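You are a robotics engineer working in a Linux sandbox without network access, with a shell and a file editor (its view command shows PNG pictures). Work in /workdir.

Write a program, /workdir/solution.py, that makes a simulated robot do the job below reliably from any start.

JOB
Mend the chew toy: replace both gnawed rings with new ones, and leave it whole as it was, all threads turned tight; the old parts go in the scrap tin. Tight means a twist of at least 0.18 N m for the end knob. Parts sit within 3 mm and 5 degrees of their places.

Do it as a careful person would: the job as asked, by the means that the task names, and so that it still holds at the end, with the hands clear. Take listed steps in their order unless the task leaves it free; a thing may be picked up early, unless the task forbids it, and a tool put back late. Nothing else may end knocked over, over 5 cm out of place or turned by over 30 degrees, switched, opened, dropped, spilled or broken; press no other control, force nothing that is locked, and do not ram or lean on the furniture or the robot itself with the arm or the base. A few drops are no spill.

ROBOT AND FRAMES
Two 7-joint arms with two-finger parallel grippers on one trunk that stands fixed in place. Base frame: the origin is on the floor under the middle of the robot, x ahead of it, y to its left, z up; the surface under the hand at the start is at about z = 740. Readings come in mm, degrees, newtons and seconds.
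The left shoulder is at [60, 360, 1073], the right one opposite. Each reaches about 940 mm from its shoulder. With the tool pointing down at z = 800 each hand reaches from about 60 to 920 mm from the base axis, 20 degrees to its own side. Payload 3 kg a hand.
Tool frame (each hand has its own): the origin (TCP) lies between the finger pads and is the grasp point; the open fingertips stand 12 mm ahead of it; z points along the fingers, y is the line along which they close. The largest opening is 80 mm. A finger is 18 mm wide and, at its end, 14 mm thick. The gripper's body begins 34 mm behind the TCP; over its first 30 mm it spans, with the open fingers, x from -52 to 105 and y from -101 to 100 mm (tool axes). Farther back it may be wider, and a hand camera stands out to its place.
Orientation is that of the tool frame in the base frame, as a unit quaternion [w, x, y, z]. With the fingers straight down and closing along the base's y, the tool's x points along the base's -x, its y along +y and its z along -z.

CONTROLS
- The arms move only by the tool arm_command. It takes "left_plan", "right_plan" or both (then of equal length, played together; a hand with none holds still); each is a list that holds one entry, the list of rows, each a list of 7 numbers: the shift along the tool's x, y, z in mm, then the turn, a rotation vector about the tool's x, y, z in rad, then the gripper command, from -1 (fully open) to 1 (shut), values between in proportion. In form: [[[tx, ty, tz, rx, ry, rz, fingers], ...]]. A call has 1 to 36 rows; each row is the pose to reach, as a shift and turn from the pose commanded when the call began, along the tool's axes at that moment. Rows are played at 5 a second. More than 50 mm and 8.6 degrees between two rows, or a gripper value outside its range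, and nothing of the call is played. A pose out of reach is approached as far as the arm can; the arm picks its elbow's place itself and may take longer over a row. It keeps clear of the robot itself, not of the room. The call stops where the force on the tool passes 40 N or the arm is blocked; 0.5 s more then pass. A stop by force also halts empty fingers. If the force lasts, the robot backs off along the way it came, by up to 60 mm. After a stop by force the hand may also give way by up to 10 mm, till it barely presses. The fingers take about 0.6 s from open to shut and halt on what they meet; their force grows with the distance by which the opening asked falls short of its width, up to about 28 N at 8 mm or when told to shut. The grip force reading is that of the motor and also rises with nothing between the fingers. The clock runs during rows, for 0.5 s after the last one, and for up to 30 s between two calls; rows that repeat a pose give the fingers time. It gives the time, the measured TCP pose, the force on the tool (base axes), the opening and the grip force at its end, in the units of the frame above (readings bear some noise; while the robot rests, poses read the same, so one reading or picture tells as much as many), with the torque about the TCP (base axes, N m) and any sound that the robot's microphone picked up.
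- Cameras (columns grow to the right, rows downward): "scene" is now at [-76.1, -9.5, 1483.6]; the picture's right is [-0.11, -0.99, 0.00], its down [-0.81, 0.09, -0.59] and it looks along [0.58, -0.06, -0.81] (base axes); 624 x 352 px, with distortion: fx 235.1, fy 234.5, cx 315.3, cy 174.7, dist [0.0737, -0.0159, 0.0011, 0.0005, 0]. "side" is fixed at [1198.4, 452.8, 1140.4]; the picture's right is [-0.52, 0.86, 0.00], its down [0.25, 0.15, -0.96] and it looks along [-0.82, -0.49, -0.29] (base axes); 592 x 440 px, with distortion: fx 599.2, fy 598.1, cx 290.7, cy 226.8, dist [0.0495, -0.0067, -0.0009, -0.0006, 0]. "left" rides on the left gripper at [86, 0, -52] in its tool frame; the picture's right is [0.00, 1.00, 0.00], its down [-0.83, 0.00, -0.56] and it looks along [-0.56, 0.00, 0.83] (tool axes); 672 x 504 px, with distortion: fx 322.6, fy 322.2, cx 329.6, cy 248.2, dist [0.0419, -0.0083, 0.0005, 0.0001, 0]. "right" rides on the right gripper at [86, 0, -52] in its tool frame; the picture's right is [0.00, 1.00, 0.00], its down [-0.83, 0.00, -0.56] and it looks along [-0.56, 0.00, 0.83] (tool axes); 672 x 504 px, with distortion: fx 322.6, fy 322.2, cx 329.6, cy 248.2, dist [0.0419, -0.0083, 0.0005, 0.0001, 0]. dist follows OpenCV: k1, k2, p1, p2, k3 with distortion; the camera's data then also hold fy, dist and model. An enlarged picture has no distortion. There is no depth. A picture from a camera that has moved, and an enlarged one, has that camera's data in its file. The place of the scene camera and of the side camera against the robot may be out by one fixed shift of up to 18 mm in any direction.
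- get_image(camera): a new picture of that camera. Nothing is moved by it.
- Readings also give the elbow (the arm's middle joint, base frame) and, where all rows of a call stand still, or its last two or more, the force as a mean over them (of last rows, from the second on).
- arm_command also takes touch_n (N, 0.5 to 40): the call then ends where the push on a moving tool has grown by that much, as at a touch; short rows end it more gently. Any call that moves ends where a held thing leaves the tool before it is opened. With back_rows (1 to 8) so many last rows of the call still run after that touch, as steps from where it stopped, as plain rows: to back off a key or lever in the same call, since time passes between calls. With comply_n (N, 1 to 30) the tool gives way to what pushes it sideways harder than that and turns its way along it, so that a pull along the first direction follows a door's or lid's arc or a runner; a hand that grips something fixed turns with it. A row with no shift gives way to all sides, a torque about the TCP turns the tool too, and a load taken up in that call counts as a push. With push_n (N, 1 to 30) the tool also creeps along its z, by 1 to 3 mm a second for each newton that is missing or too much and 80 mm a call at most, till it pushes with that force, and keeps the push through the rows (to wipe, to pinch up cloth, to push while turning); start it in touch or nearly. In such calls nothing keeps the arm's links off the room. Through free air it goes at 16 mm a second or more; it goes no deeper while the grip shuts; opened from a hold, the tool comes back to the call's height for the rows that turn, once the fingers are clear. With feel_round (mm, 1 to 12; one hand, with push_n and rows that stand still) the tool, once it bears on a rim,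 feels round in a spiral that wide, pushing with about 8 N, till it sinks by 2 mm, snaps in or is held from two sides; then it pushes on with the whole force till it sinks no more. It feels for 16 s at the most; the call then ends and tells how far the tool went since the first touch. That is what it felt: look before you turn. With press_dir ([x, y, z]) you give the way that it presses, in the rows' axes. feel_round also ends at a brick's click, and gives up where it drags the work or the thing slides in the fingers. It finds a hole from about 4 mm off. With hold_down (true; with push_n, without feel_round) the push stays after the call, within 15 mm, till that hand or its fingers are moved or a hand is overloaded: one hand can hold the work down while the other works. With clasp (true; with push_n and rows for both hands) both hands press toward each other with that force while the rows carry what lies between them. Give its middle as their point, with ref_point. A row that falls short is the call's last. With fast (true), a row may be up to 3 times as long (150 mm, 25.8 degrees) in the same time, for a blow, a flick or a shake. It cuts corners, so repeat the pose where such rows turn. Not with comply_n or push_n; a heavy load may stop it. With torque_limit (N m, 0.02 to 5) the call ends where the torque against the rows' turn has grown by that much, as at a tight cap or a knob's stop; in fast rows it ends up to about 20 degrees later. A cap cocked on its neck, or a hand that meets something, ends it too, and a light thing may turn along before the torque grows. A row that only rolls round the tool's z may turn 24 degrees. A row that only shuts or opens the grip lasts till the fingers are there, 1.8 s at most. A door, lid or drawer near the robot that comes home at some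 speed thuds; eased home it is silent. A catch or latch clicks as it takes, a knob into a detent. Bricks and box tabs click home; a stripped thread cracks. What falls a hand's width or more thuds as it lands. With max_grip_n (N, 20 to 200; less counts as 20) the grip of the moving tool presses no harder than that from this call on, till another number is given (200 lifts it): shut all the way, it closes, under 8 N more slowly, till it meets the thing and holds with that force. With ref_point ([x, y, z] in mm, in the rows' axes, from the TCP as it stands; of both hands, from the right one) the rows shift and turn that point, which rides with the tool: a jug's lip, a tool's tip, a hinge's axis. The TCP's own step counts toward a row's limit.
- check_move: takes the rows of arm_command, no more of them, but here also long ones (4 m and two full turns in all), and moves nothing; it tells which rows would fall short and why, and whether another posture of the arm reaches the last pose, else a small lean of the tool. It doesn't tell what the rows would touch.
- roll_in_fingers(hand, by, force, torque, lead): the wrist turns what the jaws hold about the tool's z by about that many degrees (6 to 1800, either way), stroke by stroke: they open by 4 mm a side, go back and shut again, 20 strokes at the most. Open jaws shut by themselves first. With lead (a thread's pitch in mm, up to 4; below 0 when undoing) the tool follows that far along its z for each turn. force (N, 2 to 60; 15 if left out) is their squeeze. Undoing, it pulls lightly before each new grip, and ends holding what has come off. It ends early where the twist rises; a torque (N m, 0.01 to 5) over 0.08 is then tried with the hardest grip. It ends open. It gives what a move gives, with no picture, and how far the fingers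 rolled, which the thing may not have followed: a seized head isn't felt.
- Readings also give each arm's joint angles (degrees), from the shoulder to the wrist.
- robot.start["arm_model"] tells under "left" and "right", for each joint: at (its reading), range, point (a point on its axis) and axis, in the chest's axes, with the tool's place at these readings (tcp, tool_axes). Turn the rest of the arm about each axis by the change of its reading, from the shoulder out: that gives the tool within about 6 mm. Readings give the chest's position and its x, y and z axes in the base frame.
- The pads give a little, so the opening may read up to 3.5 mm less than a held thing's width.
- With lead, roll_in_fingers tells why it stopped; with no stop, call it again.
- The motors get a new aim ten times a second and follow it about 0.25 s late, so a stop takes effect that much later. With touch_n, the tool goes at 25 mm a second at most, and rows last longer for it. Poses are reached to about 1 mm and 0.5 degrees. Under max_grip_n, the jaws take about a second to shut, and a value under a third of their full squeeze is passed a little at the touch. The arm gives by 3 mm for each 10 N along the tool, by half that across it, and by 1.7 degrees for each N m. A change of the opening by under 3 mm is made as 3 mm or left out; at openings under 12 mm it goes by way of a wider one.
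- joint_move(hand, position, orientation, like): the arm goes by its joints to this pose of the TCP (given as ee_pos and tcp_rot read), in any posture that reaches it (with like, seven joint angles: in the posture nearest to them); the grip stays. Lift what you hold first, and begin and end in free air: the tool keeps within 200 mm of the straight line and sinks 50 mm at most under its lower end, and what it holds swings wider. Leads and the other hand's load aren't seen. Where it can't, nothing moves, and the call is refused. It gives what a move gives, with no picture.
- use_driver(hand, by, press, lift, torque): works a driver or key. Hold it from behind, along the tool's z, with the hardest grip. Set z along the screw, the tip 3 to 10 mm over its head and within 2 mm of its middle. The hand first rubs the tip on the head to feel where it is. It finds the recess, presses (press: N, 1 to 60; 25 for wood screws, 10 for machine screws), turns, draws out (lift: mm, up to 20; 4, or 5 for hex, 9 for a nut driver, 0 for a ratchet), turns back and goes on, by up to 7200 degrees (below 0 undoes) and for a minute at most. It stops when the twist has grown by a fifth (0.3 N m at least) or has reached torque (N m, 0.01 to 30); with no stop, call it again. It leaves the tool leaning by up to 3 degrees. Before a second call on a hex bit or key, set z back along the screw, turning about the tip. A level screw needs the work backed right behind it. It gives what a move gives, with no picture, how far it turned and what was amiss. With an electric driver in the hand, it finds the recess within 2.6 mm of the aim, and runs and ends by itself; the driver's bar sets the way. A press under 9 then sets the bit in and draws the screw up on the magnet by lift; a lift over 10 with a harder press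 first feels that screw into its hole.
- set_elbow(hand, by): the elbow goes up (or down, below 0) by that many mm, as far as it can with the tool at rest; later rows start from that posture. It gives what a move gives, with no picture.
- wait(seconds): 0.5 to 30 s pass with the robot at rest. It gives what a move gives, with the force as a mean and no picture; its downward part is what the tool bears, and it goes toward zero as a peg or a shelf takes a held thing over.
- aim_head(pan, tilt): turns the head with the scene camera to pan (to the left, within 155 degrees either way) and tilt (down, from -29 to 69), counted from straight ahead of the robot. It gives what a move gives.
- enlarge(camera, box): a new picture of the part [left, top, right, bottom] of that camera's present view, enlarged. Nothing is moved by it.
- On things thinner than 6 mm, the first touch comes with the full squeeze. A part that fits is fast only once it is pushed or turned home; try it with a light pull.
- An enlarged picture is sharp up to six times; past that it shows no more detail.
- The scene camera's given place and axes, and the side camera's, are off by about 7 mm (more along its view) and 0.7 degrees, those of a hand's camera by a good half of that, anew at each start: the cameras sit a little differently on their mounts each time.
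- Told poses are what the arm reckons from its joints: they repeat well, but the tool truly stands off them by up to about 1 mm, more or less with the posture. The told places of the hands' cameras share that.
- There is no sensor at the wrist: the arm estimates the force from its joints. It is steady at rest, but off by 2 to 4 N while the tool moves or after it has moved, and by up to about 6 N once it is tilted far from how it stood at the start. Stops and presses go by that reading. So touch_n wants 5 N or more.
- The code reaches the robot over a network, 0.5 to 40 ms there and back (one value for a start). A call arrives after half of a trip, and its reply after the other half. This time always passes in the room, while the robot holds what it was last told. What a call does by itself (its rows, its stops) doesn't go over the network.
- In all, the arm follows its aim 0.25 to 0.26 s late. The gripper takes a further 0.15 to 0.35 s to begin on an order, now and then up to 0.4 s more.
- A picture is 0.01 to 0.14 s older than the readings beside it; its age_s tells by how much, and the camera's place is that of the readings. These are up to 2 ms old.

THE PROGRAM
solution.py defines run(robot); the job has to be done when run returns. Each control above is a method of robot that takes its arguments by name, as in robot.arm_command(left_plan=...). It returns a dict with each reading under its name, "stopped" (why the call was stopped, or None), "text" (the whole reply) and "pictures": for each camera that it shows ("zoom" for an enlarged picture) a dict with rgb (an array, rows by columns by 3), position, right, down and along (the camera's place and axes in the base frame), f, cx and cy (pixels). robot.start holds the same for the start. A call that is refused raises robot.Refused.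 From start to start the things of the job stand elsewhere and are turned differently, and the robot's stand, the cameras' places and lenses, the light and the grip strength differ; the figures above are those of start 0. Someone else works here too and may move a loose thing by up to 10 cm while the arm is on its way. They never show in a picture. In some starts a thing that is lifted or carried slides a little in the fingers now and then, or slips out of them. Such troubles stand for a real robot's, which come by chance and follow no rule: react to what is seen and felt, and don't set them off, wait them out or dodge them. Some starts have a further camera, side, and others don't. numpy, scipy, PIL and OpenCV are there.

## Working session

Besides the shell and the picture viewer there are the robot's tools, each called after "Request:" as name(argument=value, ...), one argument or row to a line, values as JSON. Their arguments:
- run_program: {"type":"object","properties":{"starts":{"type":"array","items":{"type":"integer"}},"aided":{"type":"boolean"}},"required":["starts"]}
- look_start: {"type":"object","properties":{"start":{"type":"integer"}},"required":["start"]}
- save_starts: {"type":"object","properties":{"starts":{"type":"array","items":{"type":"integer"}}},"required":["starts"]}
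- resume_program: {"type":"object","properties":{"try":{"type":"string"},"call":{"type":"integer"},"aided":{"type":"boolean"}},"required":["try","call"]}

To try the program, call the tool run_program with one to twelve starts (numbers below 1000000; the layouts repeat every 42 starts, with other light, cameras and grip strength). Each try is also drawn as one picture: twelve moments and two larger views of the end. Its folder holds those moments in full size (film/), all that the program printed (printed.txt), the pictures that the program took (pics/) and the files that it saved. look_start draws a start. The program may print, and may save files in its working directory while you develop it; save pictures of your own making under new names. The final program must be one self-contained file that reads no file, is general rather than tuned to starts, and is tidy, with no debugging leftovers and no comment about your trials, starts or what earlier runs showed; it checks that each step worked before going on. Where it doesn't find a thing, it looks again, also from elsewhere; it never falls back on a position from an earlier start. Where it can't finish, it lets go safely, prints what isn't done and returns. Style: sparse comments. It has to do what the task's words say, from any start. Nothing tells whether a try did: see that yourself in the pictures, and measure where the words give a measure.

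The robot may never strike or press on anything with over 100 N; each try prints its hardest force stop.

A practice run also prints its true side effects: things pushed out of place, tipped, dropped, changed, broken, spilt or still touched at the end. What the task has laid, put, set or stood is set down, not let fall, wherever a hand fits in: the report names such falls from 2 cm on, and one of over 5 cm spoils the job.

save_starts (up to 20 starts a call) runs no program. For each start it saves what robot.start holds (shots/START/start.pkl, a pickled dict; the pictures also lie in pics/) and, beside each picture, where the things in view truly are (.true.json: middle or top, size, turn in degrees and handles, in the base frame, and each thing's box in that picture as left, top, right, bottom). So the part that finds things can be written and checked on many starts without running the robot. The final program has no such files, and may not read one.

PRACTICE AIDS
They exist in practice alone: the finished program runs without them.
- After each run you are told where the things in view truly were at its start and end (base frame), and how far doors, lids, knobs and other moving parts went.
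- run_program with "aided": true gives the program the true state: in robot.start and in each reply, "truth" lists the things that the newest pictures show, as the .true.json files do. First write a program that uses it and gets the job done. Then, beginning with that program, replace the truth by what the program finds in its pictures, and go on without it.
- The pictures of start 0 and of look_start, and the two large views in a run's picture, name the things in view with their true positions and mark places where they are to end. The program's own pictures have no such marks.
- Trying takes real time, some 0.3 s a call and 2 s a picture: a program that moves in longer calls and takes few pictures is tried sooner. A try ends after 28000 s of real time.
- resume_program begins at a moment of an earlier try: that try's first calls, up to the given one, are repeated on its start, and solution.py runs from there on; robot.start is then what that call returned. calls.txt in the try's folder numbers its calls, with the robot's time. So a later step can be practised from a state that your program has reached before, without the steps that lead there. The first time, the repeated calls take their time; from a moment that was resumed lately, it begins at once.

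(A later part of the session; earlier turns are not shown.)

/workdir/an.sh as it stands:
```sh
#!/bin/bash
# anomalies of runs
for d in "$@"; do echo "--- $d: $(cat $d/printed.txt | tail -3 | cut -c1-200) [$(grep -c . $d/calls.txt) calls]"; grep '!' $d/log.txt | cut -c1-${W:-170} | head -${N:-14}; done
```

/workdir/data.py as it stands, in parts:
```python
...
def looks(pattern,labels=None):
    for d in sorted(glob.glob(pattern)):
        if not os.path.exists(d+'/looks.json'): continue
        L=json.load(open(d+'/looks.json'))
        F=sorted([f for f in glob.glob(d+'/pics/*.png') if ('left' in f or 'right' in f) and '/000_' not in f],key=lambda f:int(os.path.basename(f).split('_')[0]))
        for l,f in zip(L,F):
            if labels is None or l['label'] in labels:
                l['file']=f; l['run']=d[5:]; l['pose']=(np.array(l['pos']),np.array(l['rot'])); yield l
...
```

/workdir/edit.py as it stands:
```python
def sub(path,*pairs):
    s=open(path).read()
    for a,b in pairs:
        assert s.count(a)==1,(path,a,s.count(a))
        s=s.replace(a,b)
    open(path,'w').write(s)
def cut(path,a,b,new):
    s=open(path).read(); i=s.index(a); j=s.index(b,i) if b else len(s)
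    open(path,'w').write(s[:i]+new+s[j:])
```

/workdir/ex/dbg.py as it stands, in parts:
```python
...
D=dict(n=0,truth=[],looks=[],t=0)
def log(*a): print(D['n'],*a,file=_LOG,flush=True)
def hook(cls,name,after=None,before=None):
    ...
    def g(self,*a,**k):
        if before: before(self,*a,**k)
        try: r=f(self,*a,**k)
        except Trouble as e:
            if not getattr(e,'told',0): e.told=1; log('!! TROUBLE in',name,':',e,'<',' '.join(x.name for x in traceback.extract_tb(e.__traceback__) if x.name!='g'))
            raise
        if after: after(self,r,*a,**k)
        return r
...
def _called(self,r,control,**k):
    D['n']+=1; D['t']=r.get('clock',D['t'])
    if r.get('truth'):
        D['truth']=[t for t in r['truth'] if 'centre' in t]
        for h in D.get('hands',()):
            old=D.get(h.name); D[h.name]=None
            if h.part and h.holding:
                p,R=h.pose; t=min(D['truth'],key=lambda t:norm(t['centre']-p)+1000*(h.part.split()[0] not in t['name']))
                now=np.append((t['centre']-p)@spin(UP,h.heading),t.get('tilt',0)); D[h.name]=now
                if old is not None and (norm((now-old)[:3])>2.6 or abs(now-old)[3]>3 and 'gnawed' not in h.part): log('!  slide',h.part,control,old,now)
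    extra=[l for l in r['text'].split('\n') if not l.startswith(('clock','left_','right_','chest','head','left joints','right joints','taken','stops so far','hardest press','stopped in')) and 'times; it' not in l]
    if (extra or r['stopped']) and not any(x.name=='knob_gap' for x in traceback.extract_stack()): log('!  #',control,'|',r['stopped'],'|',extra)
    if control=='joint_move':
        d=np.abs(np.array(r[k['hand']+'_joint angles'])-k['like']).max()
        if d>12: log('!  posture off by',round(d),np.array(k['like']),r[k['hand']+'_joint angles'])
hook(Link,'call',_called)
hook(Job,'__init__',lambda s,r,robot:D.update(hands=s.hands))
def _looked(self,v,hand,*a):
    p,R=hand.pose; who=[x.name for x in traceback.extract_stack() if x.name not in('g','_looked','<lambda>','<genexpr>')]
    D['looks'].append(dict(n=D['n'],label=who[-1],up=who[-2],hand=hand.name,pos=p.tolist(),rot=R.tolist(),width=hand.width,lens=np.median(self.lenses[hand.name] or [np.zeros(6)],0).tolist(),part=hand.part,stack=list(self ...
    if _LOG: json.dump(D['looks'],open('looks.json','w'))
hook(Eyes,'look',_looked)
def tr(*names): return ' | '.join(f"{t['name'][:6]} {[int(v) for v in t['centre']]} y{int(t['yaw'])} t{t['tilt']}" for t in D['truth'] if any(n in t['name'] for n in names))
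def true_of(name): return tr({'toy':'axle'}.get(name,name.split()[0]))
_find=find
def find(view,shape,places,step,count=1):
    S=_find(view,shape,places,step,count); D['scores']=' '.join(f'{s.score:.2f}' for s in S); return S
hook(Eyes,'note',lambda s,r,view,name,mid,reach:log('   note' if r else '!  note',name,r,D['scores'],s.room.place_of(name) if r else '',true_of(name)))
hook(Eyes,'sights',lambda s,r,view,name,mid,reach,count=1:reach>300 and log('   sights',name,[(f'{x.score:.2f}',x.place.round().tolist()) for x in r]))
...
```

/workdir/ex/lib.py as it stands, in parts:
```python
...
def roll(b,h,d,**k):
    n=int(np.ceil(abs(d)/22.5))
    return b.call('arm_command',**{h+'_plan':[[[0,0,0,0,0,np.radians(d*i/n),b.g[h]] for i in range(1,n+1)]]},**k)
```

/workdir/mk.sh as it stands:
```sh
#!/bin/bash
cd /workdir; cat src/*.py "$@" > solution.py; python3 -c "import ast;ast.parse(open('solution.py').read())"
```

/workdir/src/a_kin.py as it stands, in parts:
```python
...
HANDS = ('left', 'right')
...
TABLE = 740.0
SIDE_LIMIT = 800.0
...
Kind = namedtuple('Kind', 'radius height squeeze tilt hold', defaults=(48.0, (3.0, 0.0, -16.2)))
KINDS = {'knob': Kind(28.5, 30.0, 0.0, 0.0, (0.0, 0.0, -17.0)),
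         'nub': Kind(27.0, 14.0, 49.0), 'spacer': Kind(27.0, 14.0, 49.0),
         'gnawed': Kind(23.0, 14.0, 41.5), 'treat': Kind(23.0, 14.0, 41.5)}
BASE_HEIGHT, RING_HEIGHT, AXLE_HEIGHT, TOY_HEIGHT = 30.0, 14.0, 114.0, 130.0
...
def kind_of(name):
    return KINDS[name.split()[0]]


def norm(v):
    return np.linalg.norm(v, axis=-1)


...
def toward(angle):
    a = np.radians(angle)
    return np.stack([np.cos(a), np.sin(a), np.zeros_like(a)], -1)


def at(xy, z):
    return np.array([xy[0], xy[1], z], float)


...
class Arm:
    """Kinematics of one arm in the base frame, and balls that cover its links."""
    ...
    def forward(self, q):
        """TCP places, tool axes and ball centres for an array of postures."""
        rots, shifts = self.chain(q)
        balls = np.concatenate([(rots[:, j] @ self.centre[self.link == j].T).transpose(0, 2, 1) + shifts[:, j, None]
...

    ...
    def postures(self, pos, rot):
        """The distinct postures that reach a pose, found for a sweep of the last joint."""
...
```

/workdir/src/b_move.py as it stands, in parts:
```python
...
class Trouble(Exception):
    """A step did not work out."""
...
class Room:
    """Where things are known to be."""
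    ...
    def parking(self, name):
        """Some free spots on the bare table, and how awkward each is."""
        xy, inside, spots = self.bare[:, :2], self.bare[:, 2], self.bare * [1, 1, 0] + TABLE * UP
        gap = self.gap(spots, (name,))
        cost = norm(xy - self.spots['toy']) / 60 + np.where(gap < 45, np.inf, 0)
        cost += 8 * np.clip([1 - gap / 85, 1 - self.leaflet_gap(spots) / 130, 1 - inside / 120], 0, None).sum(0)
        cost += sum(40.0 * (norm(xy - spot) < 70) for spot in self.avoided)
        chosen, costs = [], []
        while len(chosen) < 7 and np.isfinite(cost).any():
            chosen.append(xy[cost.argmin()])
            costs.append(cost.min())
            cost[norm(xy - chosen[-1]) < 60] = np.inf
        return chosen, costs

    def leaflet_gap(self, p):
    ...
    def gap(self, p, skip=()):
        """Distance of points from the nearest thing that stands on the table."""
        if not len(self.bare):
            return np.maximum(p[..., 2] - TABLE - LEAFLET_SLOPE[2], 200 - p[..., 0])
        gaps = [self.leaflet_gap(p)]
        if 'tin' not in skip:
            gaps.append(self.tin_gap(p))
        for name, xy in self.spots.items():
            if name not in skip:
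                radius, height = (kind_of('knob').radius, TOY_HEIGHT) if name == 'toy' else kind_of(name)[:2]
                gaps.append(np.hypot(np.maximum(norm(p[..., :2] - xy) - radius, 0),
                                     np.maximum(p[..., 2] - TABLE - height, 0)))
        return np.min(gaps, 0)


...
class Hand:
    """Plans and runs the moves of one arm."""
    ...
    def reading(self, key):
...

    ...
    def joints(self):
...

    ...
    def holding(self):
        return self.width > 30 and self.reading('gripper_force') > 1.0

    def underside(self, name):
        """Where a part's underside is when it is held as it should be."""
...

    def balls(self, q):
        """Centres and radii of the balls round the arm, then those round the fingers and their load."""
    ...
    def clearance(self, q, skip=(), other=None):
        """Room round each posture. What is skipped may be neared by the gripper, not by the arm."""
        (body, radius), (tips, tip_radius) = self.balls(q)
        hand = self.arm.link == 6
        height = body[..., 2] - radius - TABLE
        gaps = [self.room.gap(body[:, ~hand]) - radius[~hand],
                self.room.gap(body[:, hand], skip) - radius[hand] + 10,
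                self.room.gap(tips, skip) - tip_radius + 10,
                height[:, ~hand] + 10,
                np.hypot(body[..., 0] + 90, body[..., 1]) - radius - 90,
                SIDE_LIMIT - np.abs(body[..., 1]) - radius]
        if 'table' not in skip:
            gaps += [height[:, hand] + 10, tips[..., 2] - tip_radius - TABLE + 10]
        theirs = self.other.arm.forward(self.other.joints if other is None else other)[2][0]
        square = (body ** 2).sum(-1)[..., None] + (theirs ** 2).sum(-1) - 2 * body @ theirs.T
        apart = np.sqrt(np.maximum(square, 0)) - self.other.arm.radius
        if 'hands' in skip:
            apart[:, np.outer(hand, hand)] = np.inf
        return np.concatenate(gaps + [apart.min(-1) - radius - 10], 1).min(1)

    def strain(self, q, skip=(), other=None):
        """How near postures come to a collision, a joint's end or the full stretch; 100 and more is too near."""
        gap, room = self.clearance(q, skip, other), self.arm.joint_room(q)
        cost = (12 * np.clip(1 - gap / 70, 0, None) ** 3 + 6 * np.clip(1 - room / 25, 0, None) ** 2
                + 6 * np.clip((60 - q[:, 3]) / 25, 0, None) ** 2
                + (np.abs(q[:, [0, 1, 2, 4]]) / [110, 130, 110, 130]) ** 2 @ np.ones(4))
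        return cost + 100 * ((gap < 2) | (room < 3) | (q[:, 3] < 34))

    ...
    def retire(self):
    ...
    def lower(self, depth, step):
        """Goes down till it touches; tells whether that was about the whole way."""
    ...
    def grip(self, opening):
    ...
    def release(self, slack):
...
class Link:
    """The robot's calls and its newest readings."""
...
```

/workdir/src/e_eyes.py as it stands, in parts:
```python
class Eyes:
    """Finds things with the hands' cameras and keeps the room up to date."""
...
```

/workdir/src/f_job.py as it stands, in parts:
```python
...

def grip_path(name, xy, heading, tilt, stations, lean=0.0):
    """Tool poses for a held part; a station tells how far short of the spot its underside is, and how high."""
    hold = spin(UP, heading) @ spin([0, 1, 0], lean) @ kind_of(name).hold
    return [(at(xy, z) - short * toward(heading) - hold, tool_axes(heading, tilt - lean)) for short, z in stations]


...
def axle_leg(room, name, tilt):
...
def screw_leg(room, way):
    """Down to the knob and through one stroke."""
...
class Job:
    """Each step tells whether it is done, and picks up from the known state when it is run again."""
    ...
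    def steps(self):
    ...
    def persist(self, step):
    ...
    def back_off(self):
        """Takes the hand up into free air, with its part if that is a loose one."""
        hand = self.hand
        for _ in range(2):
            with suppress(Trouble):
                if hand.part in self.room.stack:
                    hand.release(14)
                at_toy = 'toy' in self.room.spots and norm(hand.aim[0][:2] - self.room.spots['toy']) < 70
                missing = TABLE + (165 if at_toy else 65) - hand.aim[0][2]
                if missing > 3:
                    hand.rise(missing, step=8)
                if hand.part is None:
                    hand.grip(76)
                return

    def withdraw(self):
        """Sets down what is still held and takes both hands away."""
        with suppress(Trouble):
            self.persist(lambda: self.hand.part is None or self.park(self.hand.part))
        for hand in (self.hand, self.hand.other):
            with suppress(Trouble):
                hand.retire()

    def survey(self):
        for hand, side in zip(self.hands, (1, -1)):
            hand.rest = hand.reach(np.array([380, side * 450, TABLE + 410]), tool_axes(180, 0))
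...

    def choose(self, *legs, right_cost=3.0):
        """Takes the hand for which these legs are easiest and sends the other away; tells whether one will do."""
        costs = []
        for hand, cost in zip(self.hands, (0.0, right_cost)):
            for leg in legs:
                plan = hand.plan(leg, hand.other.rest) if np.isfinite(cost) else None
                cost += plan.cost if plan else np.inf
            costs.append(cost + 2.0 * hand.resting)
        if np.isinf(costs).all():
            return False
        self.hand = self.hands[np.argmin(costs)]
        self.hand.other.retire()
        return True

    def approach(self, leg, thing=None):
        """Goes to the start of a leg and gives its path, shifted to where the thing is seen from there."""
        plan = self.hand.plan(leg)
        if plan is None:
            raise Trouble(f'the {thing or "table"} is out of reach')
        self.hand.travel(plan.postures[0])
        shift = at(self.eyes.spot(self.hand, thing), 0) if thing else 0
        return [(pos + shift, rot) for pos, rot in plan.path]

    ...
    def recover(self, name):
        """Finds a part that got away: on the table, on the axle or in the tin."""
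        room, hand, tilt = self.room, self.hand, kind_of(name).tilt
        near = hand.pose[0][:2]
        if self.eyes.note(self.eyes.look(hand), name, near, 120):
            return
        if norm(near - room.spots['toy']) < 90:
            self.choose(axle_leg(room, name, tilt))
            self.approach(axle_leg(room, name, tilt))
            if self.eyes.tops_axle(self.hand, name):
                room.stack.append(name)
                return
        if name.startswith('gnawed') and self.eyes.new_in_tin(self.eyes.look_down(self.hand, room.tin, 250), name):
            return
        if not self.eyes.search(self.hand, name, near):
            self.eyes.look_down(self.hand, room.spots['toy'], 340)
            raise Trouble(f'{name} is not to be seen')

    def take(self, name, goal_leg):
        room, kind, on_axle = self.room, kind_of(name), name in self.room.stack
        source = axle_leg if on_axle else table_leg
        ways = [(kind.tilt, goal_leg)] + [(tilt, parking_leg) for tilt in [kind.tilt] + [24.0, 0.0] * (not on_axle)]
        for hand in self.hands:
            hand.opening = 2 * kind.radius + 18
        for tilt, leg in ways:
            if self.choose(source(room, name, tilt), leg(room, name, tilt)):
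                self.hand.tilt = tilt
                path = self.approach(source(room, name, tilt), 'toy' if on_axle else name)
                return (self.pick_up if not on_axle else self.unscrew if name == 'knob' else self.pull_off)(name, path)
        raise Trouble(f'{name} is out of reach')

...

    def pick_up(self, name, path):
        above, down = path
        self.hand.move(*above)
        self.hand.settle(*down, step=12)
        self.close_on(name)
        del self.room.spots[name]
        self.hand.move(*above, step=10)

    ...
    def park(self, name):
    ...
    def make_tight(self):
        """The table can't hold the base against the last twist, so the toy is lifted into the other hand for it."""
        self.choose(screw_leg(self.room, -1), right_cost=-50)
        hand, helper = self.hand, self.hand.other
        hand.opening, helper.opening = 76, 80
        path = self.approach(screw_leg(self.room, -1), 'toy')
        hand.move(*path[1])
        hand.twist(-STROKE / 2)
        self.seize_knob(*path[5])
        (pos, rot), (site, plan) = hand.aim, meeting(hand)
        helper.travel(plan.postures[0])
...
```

```bash
cd /workdir && python3 - <<'E'
import json,re,glob,numpy as np
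for d in sorted(glob.glob('runs/03[123]*')):
    t=[t for t in json.load(open(d+'/looks.json'))[0]['truth'] if t['name']=='leaflet'][0]
    l=[x for x in open(d+'/log.txt') if ' leaflet ' in x][0]; f=np.array(l.split('[')[1].split(']')[0].split(),float)
    a=np.radians(t['yaw']+180); u,v=np.array([np.cos(a),np.sin(a)]),np.array([-np.sin(a),np.cos(a)])
    e=f[:2]-t['centre'][:2]; print(d,round(e@u,1),round(e@v-96.5,1),round((f[2]-t['yaw'])%360-180,1))
E
python3 - <<'E'
import sys; sys.path.insert(0,'/workdir')
from edit import *
sub('src/a_kin.py',("'nub': Kind(27.0, 14.0, 49.0), 'spacer': Kind(27.0, 14.0, 49.0)","'nub': Kind(27.0, 14.0, 48.3), 'spacer': Kind(27.0, 14.0, 48.3)"),
("'gnawed': Kind(23.0, 14.0, 41.5), 'treat': Kind(23.0, 14.0, 41.5)","'gnawed': Kind(23.0, 14.0, 39.3), 'treat': Kind(23.0, 14.0, 39.6)"))
sub('src/b_move.py',
("        cost += sum(40.0 *","        cost += np.clip(np.hypot(xy[:, 0], np.abs(xy[:, 1]) + 200) - 740, 0, None) / 15\n        cost += sum(40.0 *"),
("while len(chosen) < 7 and","while len(chosen) < 9 and"),("chosen[-1]) < 60]","chosen[-1]) < 70]"),
("""                height[:, ~hand] + 10,
                np.hypot(body[..., 0] + 90, body[..., 1]) - radius - 90,
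                SIDE_LIMIT - np.abs(body[..., 1]) - radius]
""","""                height[:, ~hand] + 5,
                np.hypot(body[..., 0] + 90, body[..., 1]) - radius - 90,
                SIDE_LIMIT - np.abs(body[..., 1]) - radius]
"""),
("gaps = [self.leaflet_gap(p)]","gaps = [self.leaflet_gap(p) - 10]"),
("        cost = (12 * np.clip(1 - gap / 70, 0, None) ** 3 + 6 * np.clip(1 - room / 25, 0, None) ** 2\n                + 6 *","        cost = (12 * np.clip(1 - gap / 70, 0, None) ** 3 + 2 * np.clip(15 - gap, 0, None)\n                + 6 * np.clip(1 - room / 25, 0, None) ** 2 + 6 *"),
("((gap < 2) |","((gap < -9) |"),
("self.reading('gripper_force') > 1.0","self.reading('gripper_force') > 0.8"),
)
cut('src/f_job.py','    def choose(','    def approach(','''    def choose(self, ways, right_cost=3.0):
        """Takes the easiest of some ways, with the better hand for it, and sends the other hand away."""
        least, best = np.inf, None
        for way, (hand, cost) in itertools.product(ways, zip(self.hands, (0.0, right_cost))):
            cost += way.cost + 2.0 * hand.resting
            for leg in way.legs:
                plan = hand.plan(leg, hand.other.rest) if cost < least else None
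                cost += plan.cost if plan else np.inf
            if cost < least:
                least, best = cost, (hand, way.tilt)
        if best is None:
            raise Trouble('neither hand gets there')
        self.hand, self.hand.tilt = best
        self.hand.other.retire()

''')
cut('src/f_job.py','        ways = [(kind.tilt, goal_leg)]','    def pick_up(','''        ways = [(0, kind.tilt, goal_leg), (15, kind.tilt, parking_leg)]
        if kind.tilt and not on_axle:
            ways += [(17, 24.0, parking_leg), (17, 0.0, parking_leg)]
        for hand in self.hands:
            hand.opening = 2 * kind.radius + 18
        self.choose([Way(cost, tilt, (source(room, name, tilt), leg(room, name, tilt))) for cost, tilt, leg in ways])
        path = self.approach(source(room, name, self.hand.tilt), 'toy' if on_axle else name)
        (self.pick_up if not on_axle else self.unscrew if name == 'knob' else self.pull_off)(name, path)

    def close_on(self, name):
        """Grips a part, a little deeper if it has given way."""
        hand, kind = self.hand, kind_of(name)
        for opening in (kind.squeeze, kind.squeeze - 3.5):
            with suppress(Blocked):
                hand.grip(opening)
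            if hand.reading('gripper_force') > 3 and -9 < hand.width - 2 * kind.radius < 3:
                hand.part = name
                return
        raise Trouble(f'the fingers missed {name}')

''')
sub('src/f_job.py',
("""                if hand.part in self.room.stack:
                    hand.release(14)
""","""                if hand.part in self.room.stack or (hand.part is None and hand.width < 60):
                    hand.release(14)
"""),
("""            self.persist(lambda: self.hand.part is None or self.park(self.hand.part))
""","""            self.persist(lambda: self.hand.part is None or self.park(self.hand.part))
        if self.hand.part:
            with suppress(Trouble):
                self.hand.lower(self.hand.underside(self.hand.part)[2] - TABLE, step=5)
                self.hand.release(14)
            self.back_off()
"""),
("self.choose(axle_leg(room, name, tilt))","self.choose([Way(0, tilt, [axle_leg(room, name, tilt)])])"),
("self.choose(screw_leg(self.room, -1), right_cost=-50)","self.choose([Way(0, 0.0, [screw_leg(self.room, -1)])], right_cost=-25)"),
("def grip_path(","Way = namedtuple('Way', 'cost tilt legs')\n\n\ndef grip_path("))
sub('ex/dbg.py',("""        D['truth']=[t for t in r['truth'] if 'centre' in t]
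""","""        was,D['truth']=D['truth'],[t for t in r['truth'] if 'centre' in t]
        inside={x.name for x in traceback.extract_stack()}
        for t in D['truth']:
            for u in was:
                if t['name']==u['name'] and not t['name'].endswith(('ring','knob','shirt','scrap')) and norm(np.subtract(t['centre'],u['centre']))>(2.5 if 'axle' in t['name'] else 0) and not('axle' in t['name'] and inside&{'make_tight','knob_lifts_off','stroke','seize_knob'}) and sum(x['name']==t['name'] for x in was+D['truth'])==2:
                    log('!  moved',t['name'],u['centre'],t['centre'],control,[x.name for x in traceback.extract_stack() if x.name!='g'][-6:-2])
            if t['name']=='leaflet' and control!='get_image':
                rm=Room(); rm.leaflet=at(t['centre']+96.5*toward(t['yaw']-90),t['yaw']+180)
                for h in D['hands']:
                    (b,rad),_=h.balls(h.joints[None]); g=rm.leaflet_gap(b[0])-rad
                    if g.min()<12 and 'stroke' not in inside: log('!  near leaflet',h.name,round(g.min(),1),'ball',g.argmin(),'link',h.arm.link[g.argmin()])
"""),
("hook(Link,'call',_called)\n","""hook(Link,'call',_called)
_jm=Hand.joint_move
def _joint_move(s,q):
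    try: _jm(s,q)
    except Blocked:
        Q=np.linspace(s.joints,q,6); log('!  blocked',s.name,s.joints,q,s.other.joints,s.clearance(Q),s.arm.forward(Q)[0][:,2]); raise
Hand.joint_move=_joint_move
def _save(s,step):
    import pickle
    if _LOG: pickle.dump((D.setdefault('step',0),vars(s.room),s.eyes.lenses,s.hand.name,[({k:v for k,v in vars(h).items() if k not in('link','room','arm','other')},vars(h.arm)) for h in s.hands]),open(f"state_{D['n']}.pkl",'wb'))
    D['step']+=1
hook(Job,'persist',None,_save)
"""))
open('ex/res.py','w').write('''
def _resumed(s,robot):
    import pickle
    step,room,lenses,name,hands=pickle.load(open(STATE,'rb'))
    s.link,s.room=Link(robot),Room(); vars(s.room).update(room); s.hands=[]
    for h,a in hands:
        H=Hand.__new__(Hand); H.arm=Arm.__new__(Arm); vars(H).update(h,link=s.link,room=s.room); vars(H.arm).update(a); s.hands.append(H)
    s.hands[0].other,s.hands[1].other=s.hands[::-1]; s.hand=s.hands[HANDS.index(name)]
    s.eyes=Eyes(s.link,s.room); s.eyes.lenses=lenses
    D.update(hands=s.hands,step=step,n=int(STATE.split('_')[-1][:-4]))
    all_steps=list(Job.steps(s)); s.steps=lambda:all_steps[step:]
Job.__init__=_resumed
''')
open('res.sh','w').write('''#!/bin/bash
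# res.sh runs/NNN/state_K.pkl [extras]
cd /workdir; echo "STATE='/workdir/$1'" > /tmp/state.py; shift; ./mk.sh ex/dbg.py /tmp/state.py ex/res.py "$@"
''')
E
chmod +x res.sh; ./mk.sh ex/dbg.py
```

```text
runs/031_start5 -2.2 -4.0 -0.5
runs/032_start4 6.4 14.6 -1.2
runs/032_start5 1.5 -1.9 -0.8
runs/032_start7 3.1 -0.3 0.1
runs/033_start13 0.3 -3.4 0.0
runs/033_start19 6.1 3.5 -1.1
runs/033_start2 2.4 -1.6 -0.8
runs/033_start3 -4.0 -9.5 -0.6
runs/033_start36 0.2 -4.9 0.6
runs/033_start6 1.7 -5.9 -0.3
```

Request:
run_program(
  starts=[2,13,19,36],
  aided=true,
)

```text
start 2: the program ran to its end; ended at 359 s after 275 calls; force stops 0; side effects: none; picture: runs/040_start2/film.png
truly, at the start (base frame, mm): chew toy axle middle [666.0, -34.0, 797.0], turned -173.0 degrees; nub ring middle [666.0, -34.0, 777.0], turned -173.0 degrees; new treat ring middle [694.0, 110.0, 747.0], turned 116.0 degrees; spacer ring middle [666.0, -34.0, 805.0], turned -173.0 degrees; new treat ring middle [884.0, -85.0, 747.0], turned -1.0 degrees; nub ring middle [666.0, -34.0, 833.0], turned -173.0 degrees; end knob middle [666.0, -34.0, 855.0], turned -173.0 degrees; gnawed ring middle [666.0, -34.0, 791.0], turned -173.0 degrees; gnawed ring middle [666.0, -34.0, 819.0], turned -173.0 degrees; scrap top [416.0, 79.0, 744.0], turned 165.0 degrees; leaflet middle [483.0, -229.0, 873.0], turned 169.0 degrees; scrap tin middle [416.0, 79.0, 751.0], turned 165.0 degrees; folded teal t-shirt middle [824.0, -428.0, 771.0], turned -13.0 degrees
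truly, at the end (base frame, mm): chew toy axle middle [667.0, -34.0, 797.0], turned -164.0 degrees; nub ring middle [667.0, -34.0, 777.0], turned -164.0 degrees; new treat ring middle [667.0, -34.0, 791.0], turned 117.0 degrees; spacer ring middle [666.0, -34.0, 805.0], turned -43.0 degrees; new treat ring middle [884.0, -85.0, 747.0], turned -1.0 degrees; nub ring middle [777.0, -5.0, 747.0], turned -154.0 degrees; end knob middle [578.0, 125.0, 755.0], turned 91.0 degrees; gnawed ring middle [423.0, 107.0, 751.0], turned -134.0 degrees; gnawed ring middle [409.0, 49.0, 751.0], turned -178.0 degrees; scrap top [416.0, 79.0, 744.0], turned 165.0 degrees; leaflet middle [483.0, -229.0, 873.0], turned 169.0 degrees
Not done, since neither hand gets there: move treat 2 to the axle; move nub 2 to the axle; screw the knob on tight

start 13: the program ran to its end; ended at 644 s after 499 calls; force stops 0; side effects: none; picture: runs/040_start13/film.png
truly, at the start (base frame, mm): chew toy axle middle [757.0, 74.0, 797.0], turned 145.0 degrees; nub ring middle [757.0, 74.0, 777.0], turned 145.0 degrees; new treat ring middle [641.0, 108.0, 747.0], turned -152.0 degrees; spacer ring middle [757.0, 74.0, 805.0], turned 145.0 degrees; new treat ring middle [671.0, -34.0, 747.0], turned -5.0 degrees; nub ring middle [757.0, 74.0, 833.0], turned 145.0 degrees; end knob middle [757.0, 74.0, 855.0], turned 145.0 degrees; gnawed ring middle [757.0, 74.0, 791.0], turned 145.0 degrees; gnawed ring middle [757.0, 74.0, 819.0], turned 145.0 degrees; scrap top [399.0, -24.0, 744.0], turned -165.0 degrees; leaflet middle [602.0, -230.0, 873.0], turned -165.0 degrees
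truly, at the end (base frame, mm): chew toy axle middle [756.0, 72.0, 797.0], turned 165.0 degrees; nub ring middle [757.0, 72.0, 777.0], turned 165.0 degrees; new treat ring middle [756.0, 72.0, 791.0], turned -152.0 degrees; spacer ring middle [756.0, 71.0, 805.0], turned 116.0 degrees; new treat ring middle [756.0, 72.0, 819.0], turned 14.0 degrees; nub ring middle [756.0, 72.0, 833.0], turned -172.0 degrees; end knob middle [756.0, 72.0, 855.0], turned -132.0 degrees; gnawed ring middle [391.0, 5.0, 751.0], turned 140.0 degrees; gnawed ring middle [406.0, -51.0, 751.0], turned 129.0 degrees; scrap top [399.0, -24.0, 744.0], turned -165.0 degrees
The chew toy is mended.

start 19: the program ran to its end; ended at 614 s after 473 calls; force stops 0; side effects: none; picture: runs/040_start19/film.png
truly, at the start (base frame, mm): chew toy axle middle [769.0, 138.0, 797.0], turned -143.0 degrees; nub ring middle [769.0, 138.0, 777.0], turned -143.0 degrees; new treat ring middle [841.0, 205.0, 747.0], turned 134.0 degrees; spacer ring middle [769.0, 138.0, 805.0], turned -143.0 degrees; new treat ring middle [535.0, -90.0, 747.0], turned 6.0 degrees; nub ring middle [769.0, 138.0, 833.0], turned -143.0 degrees; end knob middle [769.0, 138.0, 855.0], turned -143.0 degrees; gnawed ring middle [769.0, 138.0, 791.0], turned -143.0 degrees; gnawed ring middle [769.0, 138.0, 819.0], turned -143.0 degrees; scrap top [646.0, 67.0, 744.0], turned -152.0 degrees; leaflet middle [725.0, -306.0, 873.0], turned -150.0 degrees; scrap tin middle [646.0, 67.0, 751.0], turned -152.0 degrees
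truly, at the end (base frame, mm): chew toy axle middle [769.0, 136.0, 797.0], turned -114.0 degrees; nub ring middle [769.0, 136.0, 777.0], turned -114.0 degrees; new treat ring middle [769.0, 136.0, 791.0], turned 108.0 degrees; spacer ring middle [769.0, 136.0, 805.0], turned -24.0 degrees; new treat ring middle [769.0, 136.0, 819.0], turned -15.0 degrees; nub ring middle [769.0, 136.0, 833.0], turned -174.0 degrees; end knob middle [769.0, 136.0, 855.0], turned 152.0 degrees; gnawed ring middle [661.0, 42.0, 751.0], turned 172.0 degrees; gnawed ring middle [633.0, 92.0, 751.0], turned -81.0 degrees; scrap top [646.0, 67.0, 744.0], turned -152.0 degrees
The chew toy is mended.

start 36: the program ran to its end; ended at 399 s after 324 calls; force stops 0; side effects: none; picture: runs/040_start36/film.png
truly, at the start (base frame, mm): chew toy axle middle [637.0, 145.0, 797.0], turned -88.0 degrees; nub ring middle [637.0, 145.0, 777.0], turned -88.0 degrees; new treat ring middle [682.0, 39.0, 747.0], turned -172.0 degrees; spacer ring middle [637.0, 145.0, 805.0], turned -88.0 degrees; new treat ring middle [746.0, 86.0, 747.0], turned -137.0 degrees; nub ring middle [637.0, 145.0, 833.0], turned -88.0 degrees; end knob middle [637.0, 145.0, 855.0], turned -88.0 degrees; gnawed ring middle [637.0, 145.0, 791.0], turned -88.0 degrees; gnawed ring middle [637.0, 145.0, 819.0], turned -88.0 degrees; scrap top [389.0, 103.0, 744.0], turned -171.0 degrees; leaflet middle [572.0, -143.0, 873.0], turned -175.0 degrees; scrap tin middle [389.0, 103.0, 751.0], turned -171.0 degrees
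truly, at the end (base frame, mm): chew toy axle middle [637.0, 144.0, 797.0], turned -45.0 degrees; nub ring middle [636.0, 144.0, 777.0], turned -45.0 degrees; new treat ring middle [682.0, 39.0, 747.0], turned -172.0 degrees; spacer ring middle [636.0, 144.0, 805.0], turned -45.0 degrees; new treat ring middle [746.0, 86.0, 747.0], turned -137.0 degrees; nub ring middle [636.0, 144.0, 833.0], turned -45.0 degrees; end knob middle [407.0, 81.0, 773.0], turned -84.0 degrees; gnawed ring middle [636.0, 144.0, 791.0], turned -45.0 degrees; gnawed ring middle [636.0, 144.0, 819.0], turned -45.0 degrees; scrap top [387.0, 102.0, 744.0], turned -172.0 degrees
Not done, since knob is not to be seen: move knob to the table; move nub 2 to the table; move gnawed 2 to the tin; move spacer to the table; move gnawed 1 to the tin; move treat 1 to the axle; move spacer to the axle; move treat 2 to the axle; move nub 2 to the axle; screw the knob on tight
```

```bash
cd /workdir && W=260 N=16 ./an.sh runs/040*
```

```text
--- runs/040_start13: The chew toy is mended. [497 calls]
142 !  # arm_command | stopped in row 8 (left hand): the held thing left the tool; the commanded pose is now the measured one | []
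142 !! TROUBLE in bring : the part left the fingers < bring take pull_off rise move play check_load
146 !  note nub 2 False 0.40  nub ri [758, 73, 777] y158 t0 | nub ri [759, 74, 833] y160 t0
157 !  # arm_command | stopped in row 5 (left hand): the held thing left the tool; the commanded pose is now the measured one | []
157 !! TROUBLE in bring : the part left the fingers < bring take pull_off rise move play check_load
161 !  note nub 2 False 0.40  nub ri [759, 74, 777] y165 t0 | nub ri [758, 73, 833] y160 t0
190 !  slide gnawed 2 joint_move [ 2.9 -0.5 -9.3  0. ] [  0.2   0.3 -10.4  12. ]
279 !  near leaflet left 9.0 ball 40 link 6
280 !  near leaflet left 10.6 ball 40 link 6
281 !  near leaflet left 9.4 ball 40 link 6
282 !  near leaflet left 8.9 ball 40 link 6
462 !! TROUBLE in call : it found no way there; nothing moved < call
462 !  blocked right [ -0.8 -42.5 -11.6 144.5  -7.9  77.5  -7.8] [ -0.8 -68.2 -10.2 143.9   8.9  71.8  19.7] [ 12.1  53.   15.3  70.7 -14.5  58.3 -33.8] [146.9 169.6 171.4 174.7 175.  175. ] [1150.6 1183.  1216.2 1249.7 1283.1 1315.9]
464 !! TROUBLE in call : it found no way there; nothing moved < call
464 !  blocked right [ 24.  -10.2 -14.5 123.1 -33.1  77.7 -18.3] [ 49.6  22.3 -18.6 104.8 -58.4  74.7 -28.9] [ 12.1  53.   15.3  70.7 -14.5  58.2 -33.8] [94.8 75.  56.7 48.7 62.4 57.2] [1126.  1111.9 1096.3 1079.2 1060.4 1039.9]
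--- runs/040_start19: The chew toy is mended. [472 calls]
182 !  slide spacer joint_move [ 4.9  0.1 -8.4  0. ] [-0.8  3.4 -9.1 37. ]
183 !  slide spacer joint_move [-0.8  3.4 -9.1 37. ] [-4.5  0.5 -8.9 51. ]
184 !  slide spacer joint_move [-4.5  0.5 -8.9 51. ] [-1.  -2.8 -9.2 36. ]
185 !  slide spacer joint_move [-1.  -2.8 -9.2 36. ] [ 4.6 -0.1 -9.   0. ]
220 !  note treat 1 False 0.31  new tr [857, 264, 747] y137 t0 | new tr [535, -90, 747] y6 t0
222 !! TROUBLE in approach : the treat 1 does not stay put < approach spot
298 !  slide nub 2 arm_command [ 2.8  0.2 -8.9  0. ] [ 3.5  0.3 -9.7  4. ]
312 !  slide knob joint_move [ 0.8  0.1 -1.7  0. ] [ 0.4  0.5 -1.5  4. ]
441 !! TROUBLE in call : it found no way there; nothing moved < call
441 !  blocked right [ 38.4  14.6  -2.8 121.5 -81.1 103.8 -41.7] [  61.4   42.9   -1.9  110.1 -117.7  116.   -58.5] [ 14.4  49.5   4.4  75.4  -4.1  55.3 -43.3] [150.7 143.8 100.2  69.5  61.   80.4] [1091.4 1081.9 1069.  1052.2 1031.2 1005.9]
--- runs/040_start2: Not done, since neither hand gets there: move treat 2 to the axle; move nub 2 to the axle; screw the knob on tight [275 calls]
196 !  slide spacer joint_move [ 3.3  0.6 -9.1  0. ] [-2.6  1.7 -9.1 34. ]
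197 !  slide spacer joint_move [-2.6  1.7 -9.1 34. ] [-2.7 -1.  -9.8 33. ]
198 !  slide spacer joint_move [-2.7 -1.  -9.8 33. ] [ 3.4 -0.8 -9.   0. ]
218 !  slide gnawed 1 joint_move [ 3.4 -0.5 -9.6  0. ] [  1.5  -0.2 -13.7  17. ]
264 !! TROUBLE in bring : neither hand gets there < bring take choose
266 !! TROUBLE in bring : neither hand gets there < bring take choose
267 !! TROUBLE in bring : neither hand gets there < bring take choose
268 !! TROUBLE in bring : neither hand gets there < bring take choose
269 !! TROUBLE in bring : neither hand gets there < bring take choose
270 !! TROUBLE in bring : neither hand gets there < bring take choose
271 !! TROUBLE in bring : neither hand gets there < bring take choose
272 !! TROUBLE in bring : neither hand gets there < bring take choose
273 !! TROUBLE in persist : neither hand gets there < persist
--- runs/040_start36: Not done, since knob is not to be seen: move knob to the table; move nub 2 to the table; move gnawed 2 to the tin; move spacer to the table; move gnawed 1 to the tin; move treat 1 to the axle; move sp [324 calls]
141 !  moved scrap tin [389.0, 103.0, 751.0] [387.0, 102.0, 751.0] joint_move ['park', 'approach', 'travel', '_joint_move']
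141 !  # joint_move | stopped (left hand): the held thing left the tool; the commanded pose is now the measured one | ['heard: thud', 'stopped (left hand): the held thing left the tool; the commanded pose is now the measured one']
141 !! TROUBLE in approach : the part left the fingers < approach travel _joint_move joint_move check_load
144 !  note knob False   end kn [407, 81, 773] y-84 t90
146 !  tops knob False  chew t [637, 144, 797] y-45 t0 end kn [407, 81, 773] y-84 t90
148 !  note knob False 0.28  end kn [407, 81, 773] y-84 t90
150 !  note knob False 0.32 0.29 0.26  end kn [407, 81, 773] y-84 t90
153 !  note knob False 0.46 0.38 0.32  end kn [407, 81, 773] y-84 t90
155 !  note knob False   end kn [407, 81, 773] y-84 t90
157 !  note knob False 0.00  end kn [407, 81, 773] y-84 t90
161 !  note knob False 0.34  end kn [407, 81, 773] y-84 t90
163 !  note knob False 0.43 0.37 0.35  end kn [407, 81, 773] y-84 t90
165 !! TROUBLE in recover : knob is not to be seen < recover
167 !  note knob False   end kn [407, 81, 773] y-84 t90
172 !  tops knob False  chew t [637, 144, 797] y-45 t0 end kn [407, 81, 773] y-84 t90
174 !  note knob False 0.34 0.26  end kn [407, 81, 773] y-84 t90
```

```bash
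cd /workdir && ls runs/040_start2/state*; cat >> data.py <<'E'
def job_of(state,start=None):
    """a Job at a saved state, with both arms at rest, for planning only"""
    step,room,lenses,name,hands=pickle.load(open(state,'rb'))
    class Rb: pass
    rb=Rb(); rb.start={}
    s=Job.__new__(Job); s.link,s.room=Link(rb),Room(); vars(s.room).update(room); s.hands=[]
    for h,a in hands:
        H=Hand.__new__(Hand); H.arm=Arm.__new__(Arm); vars(H).update(h,link=s.link,room=s.room); vars(H.arm).update(a); s.hands.append(H); put(H,H.rest)
    s.hands[0].other,s.hands[1].other=s.hands[::-1]; s.hand=s.hands[HANDS.index(name)]; s.eyes=Eyes(s.link,s.room)
    return s
def put(H,q):
    p,R,_=H.arm.forward(q); H.aim=(p[0],R[0])
    H.link.state.update({H.name+'_joint angles':q,H.name+'_ee_pos':p[0],H.name+'_tcp_rot':np.roll(Rotation.from_matrix(R[0]).as_quat(),1),H.name+'_gripper_width':H.opening})
E
python3 - <<'E'
exec(open('data.py').read())
j=job_of(sorted(glob.glob('runs/040_start2/state_26*'))[0]); room=j.room; print(room.spots,room.leaflet)
for H in j.hands:
  H.opening=64
  for tilt in (52,48,36,24,12,0):
    best=[]
    for hd in range(0,360,5):
        for z in (TABLE,):
            p,R=grip_path('treat',room.spots['treat 2'],hd,tilt,[(0,z)])[0]
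            Q=H.arm.postures(p,R)
            if len(Q):
                c=H.clearance(Q,('treat 2','table')); i=c.argmax(); b=H.arm.forward(Q[i])[2][0]; g=room.leaflet_gap(b)-H.arm.radius
                best.append((c[i].round(1),hd,Q[i].round(),g.min().round(1),g.argmin()))
    best.sort(key=lambda b:-b[0]); print(H.name,tilt,len(best),*best[:2],sep='\n   ')
E
```

```text
runs/040_start2/state_0.pkl
runs/040_start2/state_148.pkl
runs/040_start2/state_16.pkl
runs/040_start2/state_166.pkl
runs/040_start2/state_185.pkl
runs/040_start2/state_206.pkl
runs/040_start2/state_225.pkl
runs/040_start2/state_245.pkl
runs/040_start2/state_264.pkl
runs/040_start2/state_273.pkl
{'toy': array([667.07, -33.87]), 'treat 2': array([883.28, -83.83]), 'knob': array([578.22, 126.14]), 'nub 2': array([776.28,  -5.82])} [ 503.43 -136.44  -11.83]
left
   52
   0
left
   48
   0
left
   36
   0
left
   24
   0
left
   12
   0
left
   0
   0
right
   52
   19
   (np.float64(-6.0), 35, array([ 41.,  88., -46.,  48., 120.,  28.,  97.]), np.float64(4.0), np.int64(7))
   (np.float64(-6.8), 350, array([-143.,  -84.,  143.,   53.,  -22.,   10., -105.]), np.float64(4.9), np.int64(7))
right
   48
   19
   (np.float64(-8.1), 35, array([-139.,  -89.,  131.,   48.,  113.,   30.,  106.]), np.float64(1.9), np.int64(8))
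   (np.float64(-9.0), 355, array([  32.,   82.,  -28.,   53.,  -21.,    8., -117.]), np.float64(1.0), np.int64(7))
right
   36
   16
   (np.float64(-19.2), 35, array([   9.,   80.,   16.,   50.,   -1.,   18., -206.]), np.float64(-9.2), np.int64(7))
   (np.float64(-19.8), 10, array([  14.,   79.,    7.,   50.,  -31.,   17., -150.]), np.float64(-9.8), np.int64(7))
right
   24
   0
right
   12
   0
right
   0
   0
```

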